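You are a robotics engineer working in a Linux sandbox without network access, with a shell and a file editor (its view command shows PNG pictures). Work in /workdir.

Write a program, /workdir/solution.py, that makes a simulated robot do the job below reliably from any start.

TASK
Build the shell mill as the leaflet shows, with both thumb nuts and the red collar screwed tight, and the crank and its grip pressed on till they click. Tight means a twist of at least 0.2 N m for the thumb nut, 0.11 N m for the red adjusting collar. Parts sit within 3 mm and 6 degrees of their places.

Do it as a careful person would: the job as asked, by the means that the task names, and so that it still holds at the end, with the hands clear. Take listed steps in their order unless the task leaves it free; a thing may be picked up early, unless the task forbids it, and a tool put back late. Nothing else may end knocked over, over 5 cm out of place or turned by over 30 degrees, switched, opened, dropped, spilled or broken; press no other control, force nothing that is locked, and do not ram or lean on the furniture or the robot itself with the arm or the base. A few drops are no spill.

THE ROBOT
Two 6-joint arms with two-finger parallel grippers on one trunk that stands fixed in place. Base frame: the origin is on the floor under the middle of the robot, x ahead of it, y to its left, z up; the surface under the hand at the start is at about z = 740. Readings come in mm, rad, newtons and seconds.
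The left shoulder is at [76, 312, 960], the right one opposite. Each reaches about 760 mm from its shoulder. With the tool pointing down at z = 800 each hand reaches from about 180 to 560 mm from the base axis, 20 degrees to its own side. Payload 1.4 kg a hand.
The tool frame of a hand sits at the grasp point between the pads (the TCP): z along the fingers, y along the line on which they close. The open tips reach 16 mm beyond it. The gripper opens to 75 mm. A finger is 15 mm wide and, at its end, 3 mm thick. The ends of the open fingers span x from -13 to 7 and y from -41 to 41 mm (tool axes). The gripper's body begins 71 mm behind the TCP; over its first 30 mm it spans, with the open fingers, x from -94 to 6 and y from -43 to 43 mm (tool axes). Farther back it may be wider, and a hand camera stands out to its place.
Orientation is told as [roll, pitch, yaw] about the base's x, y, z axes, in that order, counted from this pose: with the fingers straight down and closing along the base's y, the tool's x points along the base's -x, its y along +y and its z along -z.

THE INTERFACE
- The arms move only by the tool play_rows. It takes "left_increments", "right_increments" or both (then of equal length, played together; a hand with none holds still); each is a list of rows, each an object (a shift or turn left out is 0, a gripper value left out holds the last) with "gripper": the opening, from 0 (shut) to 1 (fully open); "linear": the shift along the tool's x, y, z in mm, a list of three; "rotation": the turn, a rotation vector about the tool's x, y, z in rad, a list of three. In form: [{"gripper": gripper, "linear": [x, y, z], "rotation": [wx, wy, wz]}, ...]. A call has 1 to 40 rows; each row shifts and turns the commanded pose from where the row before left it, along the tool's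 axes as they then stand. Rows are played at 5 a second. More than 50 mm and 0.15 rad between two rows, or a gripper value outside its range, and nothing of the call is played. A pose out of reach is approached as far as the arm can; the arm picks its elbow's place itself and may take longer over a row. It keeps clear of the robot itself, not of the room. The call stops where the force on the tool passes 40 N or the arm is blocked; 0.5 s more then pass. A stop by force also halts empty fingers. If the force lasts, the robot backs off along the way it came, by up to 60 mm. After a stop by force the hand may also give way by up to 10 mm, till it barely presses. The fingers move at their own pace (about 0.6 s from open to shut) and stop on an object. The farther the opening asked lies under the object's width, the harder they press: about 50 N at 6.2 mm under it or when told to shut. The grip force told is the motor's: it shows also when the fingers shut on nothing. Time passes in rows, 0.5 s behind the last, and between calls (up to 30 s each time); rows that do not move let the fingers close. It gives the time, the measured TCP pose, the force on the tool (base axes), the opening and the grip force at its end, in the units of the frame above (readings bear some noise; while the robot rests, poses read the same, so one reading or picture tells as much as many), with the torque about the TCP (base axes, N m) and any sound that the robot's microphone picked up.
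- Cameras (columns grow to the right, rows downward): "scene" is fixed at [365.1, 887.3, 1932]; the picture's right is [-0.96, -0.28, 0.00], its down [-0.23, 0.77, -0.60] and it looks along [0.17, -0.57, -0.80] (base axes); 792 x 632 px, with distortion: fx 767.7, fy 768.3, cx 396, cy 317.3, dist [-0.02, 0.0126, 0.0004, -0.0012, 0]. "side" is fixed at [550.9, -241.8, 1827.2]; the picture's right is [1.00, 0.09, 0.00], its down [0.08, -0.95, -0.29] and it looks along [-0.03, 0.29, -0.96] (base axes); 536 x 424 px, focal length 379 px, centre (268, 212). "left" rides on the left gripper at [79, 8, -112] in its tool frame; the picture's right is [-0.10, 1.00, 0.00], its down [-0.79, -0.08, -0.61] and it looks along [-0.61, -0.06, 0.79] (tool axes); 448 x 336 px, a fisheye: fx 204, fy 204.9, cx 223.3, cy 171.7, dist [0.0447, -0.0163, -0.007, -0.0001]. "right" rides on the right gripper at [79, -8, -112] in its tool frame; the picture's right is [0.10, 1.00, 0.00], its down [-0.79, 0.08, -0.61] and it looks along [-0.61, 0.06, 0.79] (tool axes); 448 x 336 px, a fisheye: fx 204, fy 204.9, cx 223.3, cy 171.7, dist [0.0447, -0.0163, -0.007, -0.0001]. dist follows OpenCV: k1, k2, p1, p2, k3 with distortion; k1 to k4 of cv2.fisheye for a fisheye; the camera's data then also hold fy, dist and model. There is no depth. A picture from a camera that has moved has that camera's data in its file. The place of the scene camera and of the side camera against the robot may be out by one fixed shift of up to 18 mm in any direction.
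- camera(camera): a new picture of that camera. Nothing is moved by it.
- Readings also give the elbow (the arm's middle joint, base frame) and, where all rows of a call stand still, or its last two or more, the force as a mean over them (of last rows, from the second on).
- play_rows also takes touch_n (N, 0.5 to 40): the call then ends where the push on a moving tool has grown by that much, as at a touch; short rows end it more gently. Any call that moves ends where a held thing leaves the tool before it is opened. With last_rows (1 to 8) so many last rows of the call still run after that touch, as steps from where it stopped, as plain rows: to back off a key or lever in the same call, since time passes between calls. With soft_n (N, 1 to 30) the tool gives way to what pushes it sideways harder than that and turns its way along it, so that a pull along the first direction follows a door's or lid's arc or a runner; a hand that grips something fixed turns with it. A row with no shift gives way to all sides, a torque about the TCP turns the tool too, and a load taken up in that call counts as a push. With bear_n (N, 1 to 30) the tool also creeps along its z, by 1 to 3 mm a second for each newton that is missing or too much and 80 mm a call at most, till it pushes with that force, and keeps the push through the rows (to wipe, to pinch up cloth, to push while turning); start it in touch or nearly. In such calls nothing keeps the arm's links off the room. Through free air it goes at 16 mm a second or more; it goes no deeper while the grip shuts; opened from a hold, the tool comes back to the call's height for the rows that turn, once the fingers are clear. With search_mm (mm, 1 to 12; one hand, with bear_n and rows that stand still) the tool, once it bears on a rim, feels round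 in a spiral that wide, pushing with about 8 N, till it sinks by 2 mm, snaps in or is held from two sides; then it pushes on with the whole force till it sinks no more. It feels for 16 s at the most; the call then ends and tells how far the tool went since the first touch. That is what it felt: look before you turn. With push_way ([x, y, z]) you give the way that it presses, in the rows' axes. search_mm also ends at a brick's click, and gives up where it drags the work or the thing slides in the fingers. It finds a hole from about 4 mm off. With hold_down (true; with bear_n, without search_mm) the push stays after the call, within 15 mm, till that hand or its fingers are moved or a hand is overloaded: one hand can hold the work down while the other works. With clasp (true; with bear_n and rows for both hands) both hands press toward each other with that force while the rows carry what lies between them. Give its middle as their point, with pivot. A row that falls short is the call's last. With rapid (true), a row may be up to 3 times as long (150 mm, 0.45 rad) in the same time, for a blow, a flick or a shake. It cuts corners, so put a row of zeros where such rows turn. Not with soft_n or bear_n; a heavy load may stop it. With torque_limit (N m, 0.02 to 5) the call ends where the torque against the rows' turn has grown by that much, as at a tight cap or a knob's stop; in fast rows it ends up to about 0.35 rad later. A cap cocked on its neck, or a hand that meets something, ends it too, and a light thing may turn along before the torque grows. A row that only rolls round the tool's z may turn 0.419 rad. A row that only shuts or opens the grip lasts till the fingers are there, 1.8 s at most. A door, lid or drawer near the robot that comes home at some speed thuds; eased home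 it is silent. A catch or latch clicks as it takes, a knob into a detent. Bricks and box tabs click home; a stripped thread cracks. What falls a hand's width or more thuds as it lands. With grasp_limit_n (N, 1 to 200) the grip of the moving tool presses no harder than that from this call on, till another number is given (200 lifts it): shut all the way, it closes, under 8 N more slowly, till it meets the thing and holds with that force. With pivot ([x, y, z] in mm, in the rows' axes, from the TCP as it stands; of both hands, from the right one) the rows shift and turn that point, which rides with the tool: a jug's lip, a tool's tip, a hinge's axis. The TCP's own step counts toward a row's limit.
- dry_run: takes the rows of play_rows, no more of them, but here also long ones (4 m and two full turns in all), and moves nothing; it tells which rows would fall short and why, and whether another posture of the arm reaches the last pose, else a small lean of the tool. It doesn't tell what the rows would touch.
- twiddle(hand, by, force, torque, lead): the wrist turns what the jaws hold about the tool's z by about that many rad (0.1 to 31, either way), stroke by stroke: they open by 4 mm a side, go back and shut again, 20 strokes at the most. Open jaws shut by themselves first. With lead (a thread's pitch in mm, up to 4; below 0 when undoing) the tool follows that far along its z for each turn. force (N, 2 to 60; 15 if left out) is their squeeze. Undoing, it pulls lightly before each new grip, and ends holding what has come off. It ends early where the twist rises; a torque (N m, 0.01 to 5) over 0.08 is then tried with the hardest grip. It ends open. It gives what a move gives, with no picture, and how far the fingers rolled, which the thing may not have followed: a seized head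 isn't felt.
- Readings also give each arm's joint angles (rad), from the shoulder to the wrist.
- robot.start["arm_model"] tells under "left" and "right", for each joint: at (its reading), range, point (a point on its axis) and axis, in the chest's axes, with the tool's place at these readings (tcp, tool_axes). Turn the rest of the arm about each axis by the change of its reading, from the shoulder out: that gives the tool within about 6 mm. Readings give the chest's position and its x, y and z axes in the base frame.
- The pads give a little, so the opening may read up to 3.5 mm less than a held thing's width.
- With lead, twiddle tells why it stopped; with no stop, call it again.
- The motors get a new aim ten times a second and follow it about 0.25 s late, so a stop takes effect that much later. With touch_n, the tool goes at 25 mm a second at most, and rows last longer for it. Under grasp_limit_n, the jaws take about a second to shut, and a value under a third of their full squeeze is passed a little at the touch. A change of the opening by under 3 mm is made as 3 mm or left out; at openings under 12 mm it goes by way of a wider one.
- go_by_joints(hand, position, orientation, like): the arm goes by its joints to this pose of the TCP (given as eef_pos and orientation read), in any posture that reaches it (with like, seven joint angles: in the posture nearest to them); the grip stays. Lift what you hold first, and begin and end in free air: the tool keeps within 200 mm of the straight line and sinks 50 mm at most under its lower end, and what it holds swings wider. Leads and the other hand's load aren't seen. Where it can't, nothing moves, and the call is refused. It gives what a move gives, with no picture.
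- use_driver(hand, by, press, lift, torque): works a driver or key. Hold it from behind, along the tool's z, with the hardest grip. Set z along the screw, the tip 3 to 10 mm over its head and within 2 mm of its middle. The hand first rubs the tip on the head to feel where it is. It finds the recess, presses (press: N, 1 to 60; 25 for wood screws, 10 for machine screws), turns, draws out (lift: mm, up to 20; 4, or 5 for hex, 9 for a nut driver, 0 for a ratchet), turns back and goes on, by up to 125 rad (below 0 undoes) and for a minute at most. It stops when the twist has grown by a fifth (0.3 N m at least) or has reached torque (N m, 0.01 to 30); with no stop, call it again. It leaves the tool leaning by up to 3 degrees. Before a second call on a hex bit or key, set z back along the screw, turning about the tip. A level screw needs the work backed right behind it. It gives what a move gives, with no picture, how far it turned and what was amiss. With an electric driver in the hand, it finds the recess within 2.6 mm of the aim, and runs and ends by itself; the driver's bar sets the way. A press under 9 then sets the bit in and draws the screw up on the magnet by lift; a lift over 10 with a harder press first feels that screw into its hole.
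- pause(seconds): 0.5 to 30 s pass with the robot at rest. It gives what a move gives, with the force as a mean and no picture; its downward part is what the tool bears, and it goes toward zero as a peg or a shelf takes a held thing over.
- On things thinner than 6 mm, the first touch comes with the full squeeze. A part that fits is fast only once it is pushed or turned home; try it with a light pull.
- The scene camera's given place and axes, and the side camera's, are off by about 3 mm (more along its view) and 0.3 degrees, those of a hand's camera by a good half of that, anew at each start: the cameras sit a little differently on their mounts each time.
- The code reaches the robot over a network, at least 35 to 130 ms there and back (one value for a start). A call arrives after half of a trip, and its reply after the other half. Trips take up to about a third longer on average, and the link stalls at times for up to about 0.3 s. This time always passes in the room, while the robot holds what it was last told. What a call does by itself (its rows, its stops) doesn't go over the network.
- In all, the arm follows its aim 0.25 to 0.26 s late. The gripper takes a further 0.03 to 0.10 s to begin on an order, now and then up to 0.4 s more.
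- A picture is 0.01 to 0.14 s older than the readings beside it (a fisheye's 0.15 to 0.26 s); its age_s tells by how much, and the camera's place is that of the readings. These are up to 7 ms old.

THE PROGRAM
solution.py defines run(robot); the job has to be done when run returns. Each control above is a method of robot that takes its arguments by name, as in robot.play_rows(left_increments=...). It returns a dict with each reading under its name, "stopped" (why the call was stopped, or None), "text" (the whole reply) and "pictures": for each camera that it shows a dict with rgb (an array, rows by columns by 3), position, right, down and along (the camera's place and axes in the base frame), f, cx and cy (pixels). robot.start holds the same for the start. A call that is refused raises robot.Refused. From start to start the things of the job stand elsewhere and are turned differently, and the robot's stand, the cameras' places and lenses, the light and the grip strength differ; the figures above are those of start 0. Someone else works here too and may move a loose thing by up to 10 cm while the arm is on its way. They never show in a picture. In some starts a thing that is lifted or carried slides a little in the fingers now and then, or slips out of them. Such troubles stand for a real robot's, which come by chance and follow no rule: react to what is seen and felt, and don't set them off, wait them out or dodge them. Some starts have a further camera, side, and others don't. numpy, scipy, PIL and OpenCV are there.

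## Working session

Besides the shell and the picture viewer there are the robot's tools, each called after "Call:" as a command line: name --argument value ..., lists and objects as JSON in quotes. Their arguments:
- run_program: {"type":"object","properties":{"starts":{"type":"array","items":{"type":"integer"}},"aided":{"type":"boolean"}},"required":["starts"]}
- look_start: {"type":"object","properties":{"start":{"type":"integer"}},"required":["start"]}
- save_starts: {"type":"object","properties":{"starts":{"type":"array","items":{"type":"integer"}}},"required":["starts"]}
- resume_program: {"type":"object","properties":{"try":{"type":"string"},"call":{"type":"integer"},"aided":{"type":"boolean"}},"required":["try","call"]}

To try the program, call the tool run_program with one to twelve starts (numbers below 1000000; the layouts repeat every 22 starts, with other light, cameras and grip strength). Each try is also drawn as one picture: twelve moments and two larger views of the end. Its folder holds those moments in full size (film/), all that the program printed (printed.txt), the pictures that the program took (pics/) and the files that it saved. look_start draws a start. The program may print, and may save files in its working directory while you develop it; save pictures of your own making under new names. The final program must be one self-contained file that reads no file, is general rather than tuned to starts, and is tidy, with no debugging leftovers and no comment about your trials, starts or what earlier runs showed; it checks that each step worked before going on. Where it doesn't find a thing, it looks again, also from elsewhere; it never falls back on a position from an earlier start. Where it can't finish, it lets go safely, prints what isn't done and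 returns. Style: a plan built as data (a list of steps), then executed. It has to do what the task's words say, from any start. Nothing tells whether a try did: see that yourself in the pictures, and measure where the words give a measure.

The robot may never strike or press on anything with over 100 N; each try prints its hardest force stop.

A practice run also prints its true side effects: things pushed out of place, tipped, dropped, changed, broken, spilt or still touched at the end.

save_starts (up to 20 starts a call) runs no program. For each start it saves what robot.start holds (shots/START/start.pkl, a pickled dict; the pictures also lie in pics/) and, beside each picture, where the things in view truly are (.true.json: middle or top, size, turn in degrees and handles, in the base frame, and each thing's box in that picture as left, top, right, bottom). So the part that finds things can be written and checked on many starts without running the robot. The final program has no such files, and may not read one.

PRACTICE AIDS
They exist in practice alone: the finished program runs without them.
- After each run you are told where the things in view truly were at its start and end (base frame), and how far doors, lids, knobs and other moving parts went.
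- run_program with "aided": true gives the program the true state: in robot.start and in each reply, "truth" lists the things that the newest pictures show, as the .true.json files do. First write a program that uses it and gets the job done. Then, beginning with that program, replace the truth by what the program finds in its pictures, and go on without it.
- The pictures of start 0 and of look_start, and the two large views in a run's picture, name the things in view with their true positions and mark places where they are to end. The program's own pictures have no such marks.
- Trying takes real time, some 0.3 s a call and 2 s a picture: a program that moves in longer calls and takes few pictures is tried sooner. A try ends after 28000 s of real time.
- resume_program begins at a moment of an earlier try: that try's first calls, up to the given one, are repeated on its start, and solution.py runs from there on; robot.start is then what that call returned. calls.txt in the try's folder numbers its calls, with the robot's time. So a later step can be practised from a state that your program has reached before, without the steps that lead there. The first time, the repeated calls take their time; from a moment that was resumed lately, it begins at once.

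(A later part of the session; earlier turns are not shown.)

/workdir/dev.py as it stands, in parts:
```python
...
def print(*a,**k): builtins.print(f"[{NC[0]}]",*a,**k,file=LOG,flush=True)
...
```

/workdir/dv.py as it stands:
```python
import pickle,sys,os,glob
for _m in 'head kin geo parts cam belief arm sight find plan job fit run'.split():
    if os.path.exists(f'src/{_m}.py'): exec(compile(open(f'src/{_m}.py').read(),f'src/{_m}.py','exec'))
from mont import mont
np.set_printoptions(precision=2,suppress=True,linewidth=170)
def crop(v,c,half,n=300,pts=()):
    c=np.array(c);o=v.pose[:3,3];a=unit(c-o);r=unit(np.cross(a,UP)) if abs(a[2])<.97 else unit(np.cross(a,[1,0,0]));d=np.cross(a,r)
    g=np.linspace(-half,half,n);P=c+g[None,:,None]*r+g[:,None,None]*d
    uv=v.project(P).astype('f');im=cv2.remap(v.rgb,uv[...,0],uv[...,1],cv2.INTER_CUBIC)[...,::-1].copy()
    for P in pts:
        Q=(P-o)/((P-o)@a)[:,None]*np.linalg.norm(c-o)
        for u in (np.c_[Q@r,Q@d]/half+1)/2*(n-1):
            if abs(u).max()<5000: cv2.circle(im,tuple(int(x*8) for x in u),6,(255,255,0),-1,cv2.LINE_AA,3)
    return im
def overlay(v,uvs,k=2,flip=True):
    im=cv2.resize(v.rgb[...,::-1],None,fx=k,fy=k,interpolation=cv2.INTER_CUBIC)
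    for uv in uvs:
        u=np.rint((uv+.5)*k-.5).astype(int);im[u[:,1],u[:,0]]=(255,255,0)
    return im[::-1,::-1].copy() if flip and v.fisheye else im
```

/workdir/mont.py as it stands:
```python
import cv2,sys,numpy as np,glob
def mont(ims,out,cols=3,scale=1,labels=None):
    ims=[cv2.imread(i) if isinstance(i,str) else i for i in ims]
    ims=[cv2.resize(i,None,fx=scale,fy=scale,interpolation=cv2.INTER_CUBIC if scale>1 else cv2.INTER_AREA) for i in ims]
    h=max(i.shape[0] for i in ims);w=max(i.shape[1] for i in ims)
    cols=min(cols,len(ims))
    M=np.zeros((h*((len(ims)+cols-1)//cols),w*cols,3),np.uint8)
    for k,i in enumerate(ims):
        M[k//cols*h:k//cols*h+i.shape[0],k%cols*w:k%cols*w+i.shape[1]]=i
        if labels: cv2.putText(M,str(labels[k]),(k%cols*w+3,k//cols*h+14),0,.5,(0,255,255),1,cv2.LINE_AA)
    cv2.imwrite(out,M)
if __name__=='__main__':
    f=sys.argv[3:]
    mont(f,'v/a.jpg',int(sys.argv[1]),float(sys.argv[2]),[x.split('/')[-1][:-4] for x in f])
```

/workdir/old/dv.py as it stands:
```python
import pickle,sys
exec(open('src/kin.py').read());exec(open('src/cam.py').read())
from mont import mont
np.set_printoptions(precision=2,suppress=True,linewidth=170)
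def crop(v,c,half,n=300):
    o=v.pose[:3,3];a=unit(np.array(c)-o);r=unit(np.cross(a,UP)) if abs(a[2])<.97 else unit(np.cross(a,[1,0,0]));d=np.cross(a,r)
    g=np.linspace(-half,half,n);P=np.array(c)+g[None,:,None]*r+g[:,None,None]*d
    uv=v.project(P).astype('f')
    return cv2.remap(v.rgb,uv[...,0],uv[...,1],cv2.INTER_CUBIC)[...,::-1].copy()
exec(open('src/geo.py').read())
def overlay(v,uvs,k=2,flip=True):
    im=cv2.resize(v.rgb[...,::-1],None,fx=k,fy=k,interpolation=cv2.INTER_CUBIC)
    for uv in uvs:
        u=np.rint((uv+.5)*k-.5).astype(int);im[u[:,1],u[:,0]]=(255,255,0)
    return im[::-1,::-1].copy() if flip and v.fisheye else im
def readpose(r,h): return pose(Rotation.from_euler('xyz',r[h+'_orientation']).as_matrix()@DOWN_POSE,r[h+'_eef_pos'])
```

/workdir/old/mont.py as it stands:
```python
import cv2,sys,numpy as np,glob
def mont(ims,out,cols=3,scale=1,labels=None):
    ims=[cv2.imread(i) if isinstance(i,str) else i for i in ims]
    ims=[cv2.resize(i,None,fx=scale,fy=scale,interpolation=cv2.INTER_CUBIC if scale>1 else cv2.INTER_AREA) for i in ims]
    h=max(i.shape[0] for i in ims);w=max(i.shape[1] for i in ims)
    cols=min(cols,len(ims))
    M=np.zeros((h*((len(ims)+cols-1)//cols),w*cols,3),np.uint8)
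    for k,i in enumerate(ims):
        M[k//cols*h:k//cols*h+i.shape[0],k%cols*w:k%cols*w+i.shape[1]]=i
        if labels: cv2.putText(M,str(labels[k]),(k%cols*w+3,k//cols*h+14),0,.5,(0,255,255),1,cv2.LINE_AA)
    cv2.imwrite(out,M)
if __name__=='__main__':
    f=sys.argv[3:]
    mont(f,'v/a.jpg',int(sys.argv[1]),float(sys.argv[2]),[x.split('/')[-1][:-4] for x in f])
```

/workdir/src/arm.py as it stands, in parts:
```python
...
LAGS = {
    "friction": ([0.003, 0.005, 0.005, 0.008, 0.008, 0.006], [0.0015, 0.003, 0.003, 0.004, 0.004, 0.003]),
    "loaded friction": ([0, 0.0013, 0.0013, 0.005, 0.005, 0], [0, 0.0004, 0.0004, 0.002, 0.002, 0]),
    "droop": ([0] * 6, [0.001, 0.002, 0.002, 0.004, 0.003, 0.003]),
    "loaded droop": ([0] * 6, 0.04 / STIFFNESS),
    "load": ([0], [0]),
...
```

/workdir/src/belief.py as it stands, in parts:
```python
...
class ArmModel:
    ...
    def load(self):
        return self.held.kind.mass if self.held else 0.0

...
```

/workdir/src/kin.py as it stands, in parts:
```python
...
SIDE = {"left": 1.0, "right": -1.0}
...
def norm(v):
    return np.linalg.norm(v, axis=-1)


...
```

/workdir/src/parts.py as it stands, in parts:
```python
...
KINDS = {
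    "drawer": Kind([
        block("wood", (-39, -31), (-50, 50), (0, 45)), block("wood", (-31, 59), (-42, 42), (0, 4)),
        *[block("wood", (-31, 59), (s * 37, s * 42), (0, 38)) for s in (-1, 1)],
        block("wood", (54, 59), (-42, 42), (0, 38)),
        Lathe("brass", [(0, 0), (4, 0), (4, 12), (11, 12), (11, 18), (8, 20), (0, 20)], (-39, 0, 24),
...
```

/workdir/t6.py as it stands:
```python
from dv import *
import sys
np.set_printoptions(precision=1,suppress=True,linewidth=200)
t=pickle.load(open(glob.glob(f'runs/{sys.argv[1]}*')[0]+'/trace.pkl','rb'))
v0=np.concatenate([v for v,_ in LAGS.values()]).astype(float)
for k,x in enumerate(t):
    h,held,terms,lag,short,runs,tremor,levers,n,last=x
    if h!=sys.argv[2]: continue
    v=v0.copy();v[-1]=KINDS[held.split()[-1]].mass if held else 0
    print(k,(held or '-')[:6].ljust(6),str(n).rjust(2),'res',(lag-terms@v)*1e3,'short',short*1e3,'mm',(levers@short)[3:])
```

```bash
cd /workdir && python3 t6.py 022 left | awk 'NR%2==0 || NR>36' | cut -c1-170; grep -n "STOPPED\|SOUND" runs/0{18,19,20,21,22}*/log.txt | cut -c1-250
```

```text
1 -       2 res [ -3.3   1.3   4.4 -10.   -3.3   2.5] short [ -1.4   0.4  11.9 -11.5  -0.9  -0.6] mm [ 0.1  0.7 -3.3]
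3 -       2 res [-0.7  0.8 -5.4 -4.3 -1.9  3.3] short [ 1.5 -4.4 -4.1 -5.3 -0.6  0.2] mm [ 1.7 -1.7  4.6]
5 -       5 res [ -1.2 -11.   10.9  -7.3  -5.6   1.7] short [ 0.1 -9.4 11.9 -7.3 -2.6 -1.4] mm [-0.6 -0.3  1.5]
7 -       9 res [-0.9 -2.  -4.4 -0.2 -4.2  1.5] short [ 0.2  0.6 -3.8  0.6  0.5 -2.7] mm [ 0.5 -0.2  0.9]
9 -       9 res [  0.8   4.6 -11.8   8.6  -5.9   9.4] short [  1.8   6.9 -11.    7.9   0.7   5.5] mm [-0.1 -1.1 -0.7]
11 -       9 res [ -1.2  -9.4  17.7 -12.6  -5.8  -2.1] short [ -0.5  -7.8  18.9 -15.3   1.6  -7.9] mm [ 0.   0.8 -0.8]
13 -       9 res [ -1.3   4.5 -13.7  10.7  -9.6   1.6] short [ -0.3   6.9 -13.1  10.2  -1.3   0.4] mm [ 0.1 -0.1 -0.2]
15 -       9 res [-0.2 -2.2 -5.2  7.5 -3.3  8.1] short [ 1.1 -0.8 -3.8  5.7  5.6  7.4] mm [-0.3  0.2  1.5]
17 -       9 res [ -2.1   2.7  -9.6   8.4 -10.    1.4] short [-1.3  3.9 -7.5  4.  -5.9 -2.2] mm [ 0.4 -0.4 -0.2]
19 -       9 res [ -0.7   2.5 -15.2   7.4  -6.5   2.6] short [  0.3   3.1 -12.4   1.7   2.1  -0.4] mm [ 1.8 -0.7  2.5]
21 -       9 res [ -2.7   1.2 -11.6  10.9  -8.7   1.3] short [-1.9  2.  -7.7  7.3 -1.6 -0.2] mm [0.1 0.8 0.8]
23 -       9 res [-1.5  0.9 -7.   5.5 -7.2  5. ] short [-0.  -0.3 -0.8 -2.3  1.6  4.4] mm [ 0.8 -0.2  0.7]
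25 -       9 res [ -1.   -1.5  -4.8   6.8 -12.   -0.9] short [ 0.8 -2.4  1.8  0.4 -3.2 -1.4] mm [-0.7 -0.7  0.5]
27 -       9 res [ -1.    8.  -24.8  12.7  -7.   -0.2] short [  0.7   8.1 -18.9   6.9   4.8   0.1] mm [ 1.9 -0.5  1.7]
29 -       9 res [ -1.   16.  -43.4  26.8  -8.    2.4] short [  0.7  14.3 -35.1  18.1   1.    4.4] mm [ 2.3 -1.5  2.6]
31 -       9 res [ -1.7   8.  -21.6  16.6  -9.9   1.1] short [ -0.4   6.4 -13.3   8.5  -3.    0.9] mm [ 0.5 -0.6  0.2]
33 -       4 res [ -2.6   7.5 -15.9   8.6  -9.6  -0.8] short [ 0.3 -0.4 -1.  -2.9 -2.7  0.4] mm [ 0.6 -0.9  0.9]
62 -      17 res [ -3.9  -9.1  -7.4  10.9 -14.6   0.8] short [ -2.2 -11.    7.2   2.4 -10.1   3. ] mm [-2.2  0.3  2.7]
63 -       4 res [  1.7 -12.5   8.2  -3.2  -7.7   3.3] short [  5.2 -11.7  21.4 -12.8   0.    3.6] mm [-3.8 -1.7 -0.3]
64 -       3 res [  3.3   4.1   2.2   4.5 -10.7   4.3] short [ 4.6 -1.2 12.  -1.1 -1.7  3.2] mm [-3.8 -1.6 -4.2]
65 -       2 res [  1.9   3.6   0.4   6.  -11.8   2.2] short [ 2.5 -0.4  8.3  0.7 -3.8  0.1] mm [-2.9 -1.  -3.4]
66 -       2 res [ 2.1  1.4  1.8  1.1 -3.2  4.7] short [ 2.4 -1.2  8.6 -4.   4.5  2.7] mm [-1.6 -0.  -2.3]
67 -       5 res [  6.  -10.1   0.7   6.2 -13.4   5.2] short [ 6.3 -9.   1.8  1.3 -4.6  3.1] mm [-2.  -3.9  3.7]
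68 -       8 res [  7.1 -12.1   1.4   4.4  -9.5   3.8] short [ 6.3 -9.7  2.4 -0.8  2.   0.6] mm [-1.6 -3.   4.7]
69 -       8 res [  5.9 -18.    9.2  -2.3 -10.9   2.3] short [  4.1 -14.1  10.   -7.3  -0.5  -1.1] mm [-1.3 -2.1  4.9]
70 -       8 res [  7.1 -15.4   8.2   0.1  -9.4   4.9] short [ 4.5 -9.1  8.1 -2.8  1.3  2. ] mm [-1.7 -1.8  2.5]
71 -       8 res [  5.1 -20.7  20.2  -9.7 -10.2  -1.4] short [  1.7 -12.8  19.4 -11.7  -0.3  -5.2] mm [-1.5  0.   1.4]
72 -       8 res [  7.4 -21.9  17.5  -5.3  -9.5   5. ] short [  3.7 -11.7  14.9  -3.7   0.6   3.5] mm [-2.4 -0.8  1.6]
73 -       8 res [  6.7 -11.9  -6.5  13.6  -9.4   9.1] short [  2.3   0.4 -10.6  16.4   0.3   6.1] mm [-1.4 -0.7  1.8]
74 -       8 res [  6.3 -20.3  19.2  -6.3 -11.2   4.4] short [ 1.5 -8.  16.2 -8.7 -1.6 -1.4] mm [-1.5 -0.2 -0.6]
75 -       8 res [  7.9 -19.2  15.2  -5.5  -8.4   2.8] short [ 2.8 -5.4 10.5 -5.1  2.1 -2.4] mm [-1.4 -0.5 -0.1]
76 -       5 res [ 2.2 -8.3  0.5  4.5 -8.3  4.4] short [-1.8 -0.4  0.2  6.  -1.8  0.7] mm [-0.7  1.1 -0.9]
77 -       4 res [ 6.3 -7.8  2.2  7.9 -6.   5.8] short [2.2 0.1 1.9 7.  1.9 1.5] mm [-2.  -0.1 -2.1]
78 -      17 res [-4.6  2.7 -9.3 10.7 -4.4 -7.3] short [ -8.3   9.  -10.6   7.9   2.9 -11.5] mm [-0.8  3.4  0.4]
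85 -      16 res [  4.7 -16.1  25.2 -17.5  -4.5  10.7] short [  0.1  -3.1  21.3 -24.    0.6   9.8] mm [ 0.  -0.2 -3.1]
88 -      16 res [ -5.7  21.5  16.2 -33.1 -15.5 -22.5] short [ -8.4  25.5  16.1 -34.9  -8.5 -29.8] mm [ 5.3  5.3 -9.8]
90 -      14 res [ 11.   30.  -30.7   0.8  -7.1  -7. ] short [  7.2  38.3 -40.1  10.2   2.6  -8.8] mm [ 4.1 -1.7 -7.9]
91 -      18 res [  7.9  24.9 -15.4 -26.4 -15.2   0.3] short [  2.6  28.5 -17.5 -22.7  -5.3   2.6] mm [ 6.9 -0.7 -3.4]
92 -       9 res [  9.   29.6 -21.3 -24.  -10.3  -0.7] short [  5.4  27.9 -23.9 -10.9  -0.6   1.8] mm [ 6.5 -1.4 -3.9]
93 -       5 res [  5.1  29.8 -21.1 -13.9 -12.    1.6] short [ -0.6  23.7 -24.1   3.   -1.7   2.9] mm [ 4.2  1.  -4.6]
94 -       3 res [  8.5  28.9 -27.5 -13.9 -12.1  -1.8] short [  3.1  19.  -25.4   1.8  -2.   -0.4] mm [ 6.1 -0.4 -1.5]
95 -       3 res [  8.4  26.6 -26.6 -15.8  -9.3   0.4] short [  2.7  13.8 -20.4  -0.    0.7   1.8] mm [ 5.4 -0.  -0.2]
96 brush   5 res [  6.1  27.9 -13.5 -19.4 -11.2  -1.7] short [ 1.5  7.5 -4.2 -3.7 -0.4 -0.3] mm [ 1.2 -0.5 -1.6]
97 brush  27 res [  2.1  -5.6  23.3 -43.3 -11.6 -13.3] short [ -1.5 -20.4  32.3 -26.7  -1.1 -12. ] mm [-1.5  2.9  2.9]
99 brush   5 res [  3.3  -3.9  19.6 -51.9 -11.3 -21.4] short [ -2.2 -14.8  30.1 -28.6   1.9 -15.3] mm [-1.   3.7  1.5]
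100 brush   4 res [  3.8  -1.   16.9 -46.9 -12.8 -21. ] short [ -0.9  -9.4  25.  -18.4  -0.6 -10.3] mm [-2.1  3.3 -1.2]
101 brush   4 res [  4.7   9.9  10.  -36.  -10.2 -13.5] short [ 0.1 -1.2 15.9 -3.6  1.6 -0.3] mm [-2.8  3.4 -4. ]
102 brush   2 res [  4.   -0.5   7.1 -35.8  -8.1 -10.5] short [-0.6 -7.5 11.3 -2.8  4.2  2.7] mm [-1.   2.3  0.9]
103 brush   2 res [  2.9  -8.3  11.9 -46.9  -9.7 -13.2] short [ -1.6 -14.3  15.  -13.4   1.3  -0.1] mm [0.3 1.2 4.2]
104 -       4 res [  3.8   1.8  16.3 -42.6 -12.1 -17.9] short [ -1.3 -10.4  17.3 -10.1   0.6  -5.1] mm [-1.1  2.6  1. ]
106 -      19 res [ -7.1  16.4  17.1 -28.5 -18.  -16.4] short [-9.8  2.8 14.2  6.3 -8.8 -2.2] mm [-4.4 -0.9 -5.2]
115 -      14 res [  4.2  -8.7  22.6  -6.4  -8.  -23.9] short [  0.1 -14.8  17.7  26.3   5.5  -9.1] mm [-7.1  3.  -1.8]
125 -      14 res [ -3.1  15.5  19.6 -35.  -17.1 -14.9] short [-4.9  2.9 16.8 -6.6 -4.   1.9] mm [-1.8 -0.3 -5.4]
135 -      14 res [  6.9  19.6 -10.4   4.2  -6.6 -17.4] short [  3.3  15.3 -18.5  35.4   5.3  -0.9] mm [-2.6 -0.6 -4.3]
145 -      14 res [ -3.   10.7  17.4 -41.7 -16.3 -16.1] short [ -4.9  -5.7  14.2 -15.   -4.    0.2] mm [ 0.1  0.8 -2. ]
runs/022_start0/log.txt:84:[670] STOPPED stopped in row 8 (right hand): the held thing left the tool; the commanded pose is now the measured one
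runs/022_start0/log.txt:145:[743] STOPPED stopped in row 7 (right hand): the arm was blocked; the commanded pose is now the measured one
```

```bash
cd /workdir && grep -n -A60 "CHECKPOINT 18" runs/022*/log.txt | cut -c1-220; head -c 1500 runs/022*/calls.txt
```

```text
121:[714] CHECKPOINT 18 t 1221.5 cpu 4
122-[717]   confirm crank 0.57
123-[717]   route crank cost 4.3 n 1 checked 2
124-[717]   move right (0, 0, 13.8) from [-191. -112.   11.] h82 p55 to [  0.   0. 202.] h-0 p55 short 0.0 cpu 0.5
125-[720]   hover 0.76
126-[722]   hover 0.67
127-[723]   grasp miss [-1.02  0.06  0.15]
128-[724]   gap 21.0 22 49.7
129-[726]   track 0.57 slid 0.3 3.6
130-[726]   track 0.71 slid 0.4 3.0 WIDE
131-[731]   track 0.53 slid 0.7 1.4
132-[731]   guide 0.68 [  1.04  -0.65 172.96]
133-[734]   track 0.66 slid 0.3 0.6
134-[734]   guide 0.65 [  1.28  -0.87 173.06]
135-[734]   gate miss [0.1  1.03 2.78] [-0.21  0.14 -0.87]
136-[735]   sink [0.61 1.37 5.16] [ 0.7  -0.6  -0.04]
137-[736]   bore [-1.58 -1.23 -1.22]
138-[737]   sink [ 0.31 -0.28  0.72] [-0.02 -0.1  -0.16]
139-[738]   sink [0.6  1.08 0.12] [ 0.25 -0.08 -0.01]
140-[738]   lowered [  0.6    1.08 202.12] short 0.0
141-[739]   press 8 [-2.57  1.43  0.04] [-0.07  1.    0.8 ] [3.2, 1.2, 3.3] [0.79 0.69 1.22 0.28 2.23 0.45]
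142-[740]   eased [ 1.    0.93 11.15]
143-[741]   press 13 [-5.95  3.17 -2.79] [-0.37  2.57  1.88] [2.4, -0.1, 6.5] [0.78 0.7  1.21 0.32 2.2  0.45]
144-[742]   eased [ 0.59  1.43 10.22]
145-[743] STOPPED stopped in row 7 (right hand): the arm was blocked; the commanded pose is now the measured one
146-[743] ^^^^^^^^^^^^^^^^^^^^^^^^^^^^^^^^^^^^^^^^^^^^^^^^^^^^^^^^^^^^^^^^^^^^^^^^^^^^^
147-  File "solution.py", line 2293, in play
148-    def play(a,*x,**k): flush(WW[0]);return _play(a,*x,**k)
149-                                            ~~~~~^^^^^^^^^^
150-  File "solution.py", line 862, in play
151-    raise Setback(f"the {self.name} arm was stopped: {self.reply['stopped']}")
152-<run_path>.Setback: the right arm was stopped: stopped in row 7 (right hand): the arm was blocked; the commanded pose is now the measured one
153-
154-[743] CHECKPOINT fail18 t 1268.6 cpu 5
155-[747] CHECKPOINT 19 t 1279.9 cpu 5
156-[749]   confirm brush 0.66
157-[749]   route brush cost 4.6 n 1 checked 2
158-[749]   move left (0, 0, 40) from [-14. 371.  45.] h10 p60 to [-73. -74.   7.] h10 p60 short 0.0 cpu 1.2
159-[752]   hover 0.68
160-[754]   hover 0.75
161-[755]   grasp miss [-4.39 -0.46  4.56]
162-[756]   grasp miss [-5.8  -0.61  1.67]
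163-[758]   gap 11.5 12 50.2
164-[760]   track 0.57 slid 0.6 0.3
165-[765]   track 0.47 slid 1.0 0.8
166-[768]   track 0.44 slid 0.3 0.2
167-[768]   gate miss [ 2.39 -2.76  2.49] [-0.13  0.29  0.3 ]
168-[772]   track 0.54 slid 0.2 0.1
169-[772]   gate miss [ 2.94 -3.58  5.11] [-0.45 -0.12  0.08]
170-[776]   track 0.50 slid 0.3 0.5
171-[776]   gate miss [ 3.99 -3.91  8.08] [-0.4  -0.92 -0.08]
172-[780]   track 0.51 slid 0.9 0.2
173-[780]   gate miss [ 1.43 -2.77  4.11] [-0.17  0.24 -0.37]
174-[784]   track 0.52 slid 0.2 0.2
175-[784]   gate miss [ 0.56 -0.33  0.04] [ 0.37  0.3  -0.08]
176-[785]   sink [-0.02  0.3  -0.45] [0.42 0.28 0.15]
177-[786]   sink [0.   0.52 2.96] [ 0.59  0.41 -0.  ]
178-[786]   lowered [-73.   -73.48   9.96] short 0.0
179-[789]   seated [-73.01 -73.91   8.52] [0.43 0.15 0.  ] 0.72
180-[790] CHECKPOINT 20 t 1339.6 cpu 8
181-[793]   confirm grip 0.43
1 0.5 s camera
2 4.3 s play_rows
3 7.3 s play_rows
4 7.6 s camera
5 8.2 s camera
6 10.7 s play_rows
7 11.0 s camera
8 13.2 s play_rows
9 13.5 s camera
10 16.0 s play_rows
11 16.4 s camera
12 17.8 s play_rows
13 20.4 s play_rows
14 24.4 s play_rows
15 24.8 s camera
16 26.3 s play_rows
17 26.6 s camera
18 28.7 s play_rows
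19 29.1 s camera
20 30.3 s play_rows
21 33.3 s play_rows
22 33.7 s camera
23 35.6 s play_rows
24 36.0 s camera
25 38.0 s play_rows
26 38.4 s camera
27 40.8 s play_rows
28 41.1 s camera
29 43.2 s play_rows
30 43.5 s camera
31 46.0 s play_rows
32 46.3 s camera
33 50.1 s play_rows
34 52.9 s play_rows
35 53.2 s camera
36 55.3 s play_rows
37 55.7 s camera
38 57.9 s play_rows
39 58.2 s camera
40 60.1 s play_rows
41 60.4 s camera
42 63.7 s play_rows
43 64.0 s camera
44 66.4 s play_rows
45 66.8 s camera
46 86.2 s play_rows
47 86.5 s camera
48 88.7 s play_rows
49 91.7 s play_rows
50 92.1 s camera
51 93.5 s play_rows
52 93.9 s camera
53 95.1 s play_rows
54 96.1 s play_rows
55 97.8 s play_rows
56 98.2 s camera
57 101.9 s play_rows
58 105.8 s play_rows
59 106.2 s camera
60 106.7 s camera
61 108.6 s play_rows
62 108.9 s camera
63 109.3 s camera
64 111.8 s play_rows
65 113.5 s play_rows
66 115.1 s play_rows
67 116.9 s play_rows
68 118.5 s play_rows
69 119.9 s play_rows
70 120.9 s play_rows
71 121.2 s camera
72 121.6 s camera
73 124.2 s play_rows
74 126.1 s play_rows
75 127.7 s play_rows
76 128.4 s play_rows
77 128.8 s camera
78 129.1 s camera
79 130.2 s play_rows
80 131.6 s
```

```bash
cd /workdir && grep -c . runs/01[4-9]*/log.txt runs/02*/log.txt; grep -h "CHECKPOINT" runs/018*/log.txt runs/019*/log.txt runs/020*/log.txt runs/021*/log.txt | awk '{print $1,$3,$5}' | tr '\n' ';'; cat > t7.py <<'E'
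from dv import *
np.set_printoptions(precision=2,suppress=True,linewidth=200)
T=[]
for r in ('018','019','020'):
    T+=pickle.load(open(glob.glob(f'runs/{r}*')[0]+'/trace.pkl','rb'))
T+=pickle.load(open(glob.glob(f'runs/022*')[0]+'/trace.pkl','rb'))[:61]
def ev(full=1,d0=.0008,d1=.35,q=.3,w=1,show=0,k=2,pn=0):
    E=[]
    for h in SIDE:
        v,d=(np.concatenate(c).astype(float) for c in zip(*LAGS.values()));P=np.diag(d**2);held0=None
        for x in T:
            hh,held,terms,lag,short,runs,tremor,levers,n,last=x
            if hh!=h: continue
            if held!=held0:
                m=KINDS[held.split()[-1]].mass if held else 0;v[-1]=m;P[-1]=0;P[:,-1]=0;P[-1,-1]=(.3*m)**2;held0=held
            e=lag-terms@v;Jp=np.linalg.pinv(levers)[:,3:]*.45
            idle=abs(runs)<k*tremor
            P[12:18,12:18]+=np.diag((np.array(LAGS['droop'][1])*q)**2*(min(norm(runs),1)+pn))
            dd=d0*np.array([1,1,1,w,w,w])
            R=Jp@Jp.T+np.diag((dd+d1*norm(Jp)+.02*idle)**2) if full else np.diag((tremor+.02*idle)**2)
            E.append([*(levers@(e*(abs(runs)>2*tremor)))[3:],n,*(levers@short)[3:]])
            K=P@terms.T@np.linalg.inv(terms@P@terms.T+R);v+=K@e;P-=K@terms@P
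        if show: print(v.reshape(-1)[:24].reshape(4,6)*1e3)
    E=np.array(E);s=E[:,3]<9
    return np.sqrt((E[s,:3]**2).mean(0)),np.sqrt((E[~s,:3]**2).mean(0)),np.sqrt((E[s,4:]**2).mean(0))
print();print('old',ev(0));print('new',ev(show=1))
for k,vs in dict(d0=(.0004,.0015),d1=(.1,.7),q=(.1,.6,1),w=(2,3),k=(1,3),pn=(.1,.5)).items():
    for x in vs: print(k,x,ev(**{k:x})[:2])
E
python3 t7.py
```

```text
runs/014_start0/log.txt:17
runs/015_start0/log.txt:55
runs/016_start0/log.txt:41
runs/017_start0/log.txt:75
runs/018_start0/log.txt:135
runs/019_start0/log.txt:137
runs/020_start0/log.txt:161
runs/021_start0/log.txt:118
runs/022_start0/log.txt:272
[45] foot 66.4;[83] spindle 136.3;[113] sweeper 175.1;[156] cone 243.8;[186] worm 292.7;[113] sweeper 175.1;[149] cone 229.4;[181] worm 279.2;[218] housing 339.9;[250] ring 387.3;[289] hopper 445.6;[289] hopper 445.8;[325] guard 500.4;[356] bridge 546.7;[403] top 602.5;[443] left t;[471] right t;[502] collar 740.7;[529] end 781.8;[695] n1 1158.9;[862] n2 1551.6;[1029] end 1934.8;
old (array([1.2 , 0.94, 2.19]), array([1.34, 0.88, 1.81]), array([1.22, 1.13, 2.23]))
[[ 3.41  0.64  3.27 10.12  7.16  5.9 ]
 [ 0.    1.4   1.19  2.91  3.93  0.  ]
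 [-2.17  4.65 -7.44  6.78 -3.44 -2.44]
 [ 0.   -0.04 -0.66  0.22  1.15 -0.  ]]
[[  5.8    3.96   6.19   4.25   7.4    6.22]
 [  0.     1.26   0.31   4.17   5.79   0.  ]
 [  1.62   7.19 -12.61  17.86   3.64  -6.63]
 [  0.    -0.33  -0.24  -3.26  -0.22   0.  ]]
new (array([1.18, 0.9 , 2.03]), array([1.3 , 0.9 , 1.74]), array([1.22, 1.13, 2.23]))
d0 0.0004 (array([1.19, 0.91, 2.03]), array([1.3 , 0.94, 1.75]))
d0 0.0015 (array([1.16, 0.9 , 2.04]), array([1.3 , 0.87, 1.72]))
d1 0.1 (array([1.19, 0.91, 2.07]), array([1.32, 0.94, 1.77]))
d1 0.7 (array([1.17, 0.9 , 2.04]), array([1.3 , 0.87, 1.73]))
q 0.1 (array([1.16, 0.91, 2.07]), array([1.25, 0.89, 1.7 ]))
q 0.6 (array([1.21, 0.9 , 2.05]), array([1.37, 0.92, 1.79]))
q 1 (array([1.25, 0.92, 2.1 ]), array([1.45, 0.96, 1.88]))
w 2 (array([1.16, 0.89, 2.02]), array([1.3 , 0.87, 1.73]))
w 3 (array([1.14, 0.88, 2.02]), array([1.3 , 0.86, 1.73]))
k 1 (array([1.17, 0.91, 2.01]), array([1.29, 0.91, 1.73]))
k 3 (array([1.17, 0.9 , 2.04]), array([1.31, 0.91, 1.74]))
pn 0.1 (array([1.18, 0.9 , 2.04]), array([1.31, 0.9 , 1.75]))
pn 0.5 (array([1.2 , 0.91, 2.05]), array([1.32, 0.9 , 1.77]))
```

```bash
cd /workdir && cat > t8.py <<'E'
from dv import *
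np.set_printoptions(precision=2,suppress=True,linewidth=200)
T=[]
for r in ('018','019','020'):
    T+=pickle.load(open(glob.glob(f'runs/{r}*')[0]+'/trace.pkl','rb'))
def ev(fs=(),show=0,q=.2):
    E=[]
    for h in SIDE:
        v,d=(np.concatenate(c).astype(float) for c in zip(*LAGS.values()));v=np.r_[v,[0]*6*len(fs)];d=np.r_[d,[.005]*6*len(fs)];P=np.diag(d**2);held0=None
        for x in T:
            hh,held,terms,lag,short,runs,tremor,levers,n,last=x
            if hh!=h: continue
            tq=np.diag(terms[:,18:24])
            terms=np.hstack([terms]+[np.diag(f(runs,last,tq)) for f in fs])
            if held!=held0:
                m=KINDS[held.split()[-1]].mass if held else 0;v[24]=m;P[24]=0;P[:,24]=0;P[24,24]=(.3*m)**2;held0=held
            e=lag-terms@v;Jp=np.linalg.pinv(levers)[:,3:]*.45
            idle=abs(runs)<2*tremor
            P[12:18,12:18]+=np.diag((np.array(LAGS['droop'][1])*q)**2*(min(norm(runs),1)))
            dd=.001*np.array([1,1,1,2,2,2])
            R=Jp@Jp.T+np.diag((dd+.4*norm(Jp)+.02*idle)**2)
            E.append([*(levers@e)[3:],n,idle[:5].any()])
            if show>1 and held and n<9: print(h[0],held[:5].ljust(5),n,'runs',(runs*1e3).round()[:5],'last',(last*1e3).round()[:5],'e',(e*1e3).round()[:5],(levers@e)[3:].round(1))
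            K=P@terms.T@np.linalg.inv(terms@P@terms.T+R);v+=K@e;P-=K@terms@P
        if show: print(np.delete(v,24).reshape(-1,6)*1e3)
    E=np.array(E);s=E[:,3]<9;i=E[:,4]>0
    return [(np.sqrt((E[m,:3]**2).mean(0)),int(m.sum())) for m in (s&i,s&~i,~s)]
print(ev())
F=dict(last=lambda r,l,t:l/.01,sq=lambda r,l,t:np.sign(l)*np.sqrt(abs(l)/.01),r5=lambda r,l,t:np.tanh(r/.005),r10=lambda r,l,t:np.tanh(r/.012),r30=lambda r,l,t:np.tanh(r/.03),r100=lambda r,l,t:np.tanh(r/.1),l2=lambda r,l,t:np.tanh(l/.002))
for k,f in F.items(): print(k,ev([f]))
print(ev([F['r10'],F['sq']],1));ev([],2)
E
python3 t8.py | head -90
```

```text
[(array([1.24, 1.19, 2.37]), 99), (array([1.07, 0.98, 1.34]), 33), (array([1.34, 0.94, 1.9 ]), 110)]
last [(array([1.23, 1.19, 2.39]), 99), (array([0.93, 1.07, 0.96]), 33), (array([1.35, 0.97, 1.96]), 110)]
sq [(array([1.22, 1.17, 2.33]), 99), (array([1.  , 1.05, 1.04]), 33), (array([1.34, 0.94, 1.95]), 110)]
r5 [(array([1.23, 1.19, 2.4 ]), 99), (array([1.18, 1.01, 1.34]), 33), (array([1.33, 0.94, 1.91]), 110)]
r10 [(array([1.23, 1.2 , 2.43]), 99), (array([1.17, 1.03, 1.36]), 33), (array([1.34, 0.94, 1.91]), 110)]
r30 [(array([1.26, 1.17, 2.43]), 99), (array([1.2 , 1.06, 1.37]), 33), (array([1.33, 0.93, 1.92]), 110)]
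r100 [(array([1.27, 1.17, 2.39]), 99), (array([1.22, 1.02, 1.41]), 33), (array([1.35, 0.95, 1.94]), 110)]
l2 [(array([1.24, 1.15, 2.3 ]), 99), (array([1.08, 1.05, 1.31]), 33), (array([1.34, 0.91, 1.95]), 110)]
[[ 3.43  1.21  3.85  2.52  6.04  5.2 ]
 [ 0.    1.32  0.88  2.25  5.14  0.  ]
 [-1.58  1.85  1.1  -0.82 -1.9   3.3 ]
 [ 0.   -0.01 -0.8  -0.07  0.13 -0.  ]
 [-0.43 -1.75 -0.88  7.49  0.39 -0.77]
 [ 0.88  2.42  2.69  1.27  1.79  3.21]]
[[ 2.97  4.33  6.83  4.33  4.92  3.69]
 [ 0.    1.33  0.44  3.37  5.62  0.  ]
 [ 0.82  4.22 -1.49  5.24 -0.3  -2.84]
 [ 0.   -0.34 -0.47 -2.31  0.89 -0.  ]
 [ 2.13 -1.69 -3.1  -3.36  1.4  -0.62]
 [ 0.97  0.92  2.89  5.06  3.56  6.93]]
[(array([1.21, 1.18, 2.32]), 99), (array([1.07, 1.07, 0.98]), 33), (array([1.35, 0.95, 1.98]), 110)]
l foot  6 runs [  -2. -140.   -1.  141.   -1.] last [-0. -3. -0.  4. -0.] e [ 2. -6. -6. -5.  2.] [ 2.4 -3.3  4.8]
l foot  6 runs [  2.  26.  35. -73.   9.] last [  0.   5.   5. -12.   1.] e [-2.  2.  5. -2. -2.] [-1.   1.5 -3. ]
l foot  2 runs [  0.   7.  11. -23.  -1.] last [  0.   4.   6. -12.  -1.] e [-0.  6.  2.  6.  1.] [-1.9  1.4 -5.2]
l spind 5 runs [ -1. -61. -39. 100.  -0.] last [ -0. -11.  -9.  20.  -0.] e [ 1. -5. -9.  7.  0.] [ 1.7 -0.7  5. ]
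l spind 5 runs [ -0.  14.  30. -49.  -1.] last [ -0.   3.   6. -10.  -0.] e [ 1.  3. -5.  2. -2.] [ 0.2 -1.1 -0.3]
l cone  7 runs [  -1. -145.    1.  140.   -1.] last [-0. -3. -0.  3. -0.] e [ 1. -7. -4.  9.  1.] [ 1.1 -0.4  2.2]
l cone  5 runs [ -5.  23.  10. -34.   1.] last [-1.  5.  2. -7.  0.] e [-1.  5. -5.  1. -2.] [ 0.9 -0.2 -1.2]
l worm  5 runs [ -2. -69.  -6.  74.  -1.] last [ -0. -13.  -3.  16.  -0.] e [ 0. -2. -5.  0. -0.] [ 0.6 -1.6  2.8]
l worm  6 runs [ -9.   8.  60. -77.   0.] last [ -1.   2.   9. -13.   0.] e [-0.  3. -8.  7. -1.] [ 0.4 -0.5  0.4]
l worm  3 runs [  0.   1.  37. -44.   2.] last [  0.   1.  12. -15.   1.] e [-1. -1.  5. -3. -1.] [-0.3  0.8 -1.2]
l worm  3 runs [ -0.   2.  27. -34.   4.] last [ -0.   1.   9. -11.   1.] e [-2.  4. -9.  9. -2.] [ 0.5  0.5 -0.1]
l worm  3 runs [  2.   4.  26. -34.   2.] last [  1.   2.   8. -11.   1.] e [-1.  4. -9.  6. -1.] [0.9 0.2 0.2]
l cone  6 runs [  -1. -145.    1.  141.   -1.] last [-0. -4. -0.  4. -0.] e [ 2. -5.  0. -6.  0.] [ 1.8 -0.7  3. ]
l cone  6 runs [ -6.  14.  43. -49.  -1.] last [-1.  3.  7. -8. -0.] e [ 0.  6. -3.  4. -0.] [-0.  -0.4 -2.6]
l cone  4 runs [  3.   4.  38. -51.   2.] last [  1.   1.   9. -13.   0.] e [ 1.  1.  2. -1.  0.] [-0.3 -0.1 -1.1]
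l worm  5 runs [ -2. -69.  -5.  74.  -1.] last [ -0. -13.  -2.  15.  -0.] e [-1. -3. -4. -8. -1.] [ 1.8 -2.6  4.4]
l worm  5 runs [ 11. -12.  78. -78.  14.] last [  2.  -2.  15. -15.   2.] e [-2.  2.  1.  0. -3.] [ 0.2  0.7 -1.6]
l worm  3 runs [  0.  -1.  41. -51.   3.] last [  0.   0.  13. -17.   1.] e [-1. -0.  8. -8. -4.] [-0.1 -0.1 -1.8]
l housi 5 runs [ -1. -88.  -2.  90.  -0.] last [ -0. -17.  -2.  19.  -0.] e [ -2. -14.  -1. -26.  -1.] [ 6.9  0.9 12. ]
l housi 6 runs [  0.   1.  65. -69.   9.] last [  0.   1.  10. -11.   1.] e [ -2.   4. -10.  19.  -2.] [-0.6  1.2 -0.8]
l housi 3 runs [ -0.   7.  27. -39.  -1.] last [ -0.   2.   9. -13.  -0.] e [ 0.  0. -0.  5.  1.] [-0.7  0.5 -0.7]
l ring  4 runs [ -1. -66.  -1.  66.  -1.] last [ -0. -15.  -2.  18.  -0.] e [  2. -10.  -2. -18.   1.] [ 1.8 -5.2 10.4]
l ring  7 runs [  3.  36.   8. -25.  -4.] last [ 0.  5.  1. -4. -0.] e [-3.  5. -5.  8.  1.] [ 0.6  2.1 -2. ]
l ring  3 runs [  2.  12.  15. -40.   5.] last [  1.   4.   5. -13.   2.] e [ 0.  0.  4. -2.  0.] [-0.7  0.2 -1.1]
l ring  3 runs [  1.  11.  21. -45.  -1.] last [  0.   4.   7. -15.  -0.] e [ 1.  2. -4.  1. -1.] [ 0.4 -1.   0.1]
l guard 6 runs [  -0. -122.   -5.  127.   -0.] last [-0. -3. -0.  3. -0.] e [ 1. -2.  4. -0. -2.] [-1.2 -0.9 -0.4]
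l guard 5 runs [  0.   5.  48. -54.   2.] last [  0.   1.   9. -11.   0.] e [ 0. -2. -1.  4. -2.] [-0.8 -0.2  0.5]
l bridg 4 runs [  0. -57. -21.  78.   0.] last [  0. -13.  -7.  20.   0.] e [-1. -2. -3. -0. -2.] [1.2 0.6 2.4]
l bridg 4 runs [ -2. -19.  87. -83. -11.] last [ -1.  -4.  21. -20.  -2.] e [ 2. -1.  4. -7. -1.] [ 0.2 -1.1  0.3]
l bridg 3 runs [  1. -13.  55. -51.  -1.] last [  0.  -4.  18. -17.  -0.] e [-4. -2.  9. -6. -2.] [ 0.5  2.1 -1.5]
l bridg 3 runs [  1. -10.  51. -45.  -2.] last [  0.  -3.  16. -15.  -1.] e [ 1.  3. -8.  8. -1.] [-0.3 -0.4  0.6]
l bridg 3 runs [ -1.  -0.  29. -28.  -4.] last [-0.  0. 10. -9. -1.] e [ 3.  1.  4. -7.  1.] [-0.  -1.7 -1. ]
l bridg 3 runs [ -0.  -2.  38. -45.  -6.] last [ -0.  -1.  12. -15.  -2.] e [-1.  2. 10. -9.  3.] [ 0.4  1.3 -3.4]
l top   5 runs [ -1. -82. -14.  96.  -1.] last [ -0. -16.  -4.  20.  -0.] e [ 2. -6.  2. -3. -3.] [ 0.4 -1.5  2.5]
l top   5 runs [  3.   3.  47. -49.   5.] last [  0.   1.   9. -10.   1.] e [ 1. -1. -2.  7.  2.] [-1.2  0.   0. ]
l top   3 runs [  1. -13.  59. -54.   1.] last [  0.  -4.  19. -18.   0.] e [ -1.   0.  10. -10.  -2.] [ 0.3 -0.2 -2.5]
l top   3 runs [  0. -11.  57. -53.  -3.] last [  0.  -3.  18. -18.  -1.] e [-0.  1.  9. -2. -1.] [-1.   0.5 -4. ]
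l top   6 runs [ -5. -10.  76. -62.  -3.] last [ -1.  -1.  12. -10.  -0.] e [-2.  2.  2.  2. -2.] [-0.5  0.8 -2. ]
l left  6 runs [  -2. -130.   -4.  133.   -1.] last [-0. -3. -0.  3. -0.] e [ 1. -6.  3. -8.  0.] [ 0.9 -1.2  2.8]
l left  6 runs [ -4.  13.  39. -45.   2.] last [-1.  2.  6. -8.  0.] e [-0. -1. -1.  2. -4.] [-0.2 -0.4  0.6]
l colla 6 runs [   0. -163.  -16.  178.    0.] last [-0. -4. -1.  5. -0.] e [ 1. -2.  4. -7.  4.] [0.  0.3 0.5]
[[ 3.51  0.68  3.39 10.37  6.97  5.91]
 [ 0.    1.4   1.13  2.82  5.18  0.  ]
 [-1.65  2.04  0.72 -0.66 -1.88  3.26]
 [ 0.   -0.05 -0.69 -0.15 -1.15 -0.  ]]
r sweep 7 runs [  -2. -273.   -1.  270.   -1.] last [-0. -5. -0.  6. -0.] e [-0. -5.  1.  5.  1.] [-0.4 -0.4  0.2]
r sweep 6 runs [-15.  10.  48. -81. -12.] last [ -3.   2.   7. -13.  -2.] e [ -1. -10.  25. -30.  -0.] [ 1.1 -0.2  0.1]
r sweep 4 runs [  3.   0.  40. -41.   1.] last [  1.   0.  10. -10.   0.] e [-3. -1. -5.  3.  2.] [ 1.2 -1.2  2.2]
r sweep 6 runs [  -3. -273.   -2.  271.   -2.] last [-0. -7. -0.  7. -0.] e [-2. -9.  0.  0.  2.] [ 1.6 -0.1  2.3]
r sweep 5 runs [   4.  -34.  124. -117.    4.] last [  1.  -6.  23. -23.   1.] e [-2. -0.  3. -3.  2.] [ 0.8 -1.1 -0.6]
r sweep 4 runs [  1.  -1.  44. -45.   2.] last [  0.  -0.  11. -11.   1.] e [-2.  0.  0.  2. -0.] [ 0.3 -1.  -0.5]
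r sweep 5 runs [  1.  -0.  50. -53.   2.] last [  0.   0.   9. -10.   0.] e [-0. -0.  3. -3. -0.] [-0.1 -0.  -0.8]
r hoppe 7 runs [  -1. -132.  -13.  145.   -0.] last [-0. -3. -0.  3. -0.] e [-1. -5. -4.  4. -0.] [ 1.5 -0.1  2.5]
r hoppe 6 runs [  -1. -132.  -13.  145.   -0.] last [-0. -3. -0.  4. -0.] e [ 1. -2. -3. -4.  0.] [2.2 0.4 2.4]
r hoppe 5 runs [  1.   3.  43. -39.  -1.] last [ 0.  1.  8. -8. -0.] e [-3.  2. -7.  2. -1.] [ 1.6 -0.9  1.4]
r right 4 runs [ -2. -68. -14.  83.  -1.] last [ -1. -16.  -5.  21.  -0.] e [ 1. -4. 11. -5.  1.] [-1.4 -1.3 -1.1]
r right 5 runs [ -2.  -1.  57. -55.  -8.] last [ -0.   0.  11. -11.  -1.] e [ 2. -1. -2.  1. -2.] [-0.4  1.4  1.2]
[[ 5.62  3.43  5.58  4.26  7.48  6.05]
 [ 0.    1.32  0.43  4.14  5.6   0.  ]
 [ 0.75  4.13 -2.03  5.9  -0.29 -2.85]
 [ 0.   -0.34 -0.33 -2.82 -0.57 -0.  ]]
```

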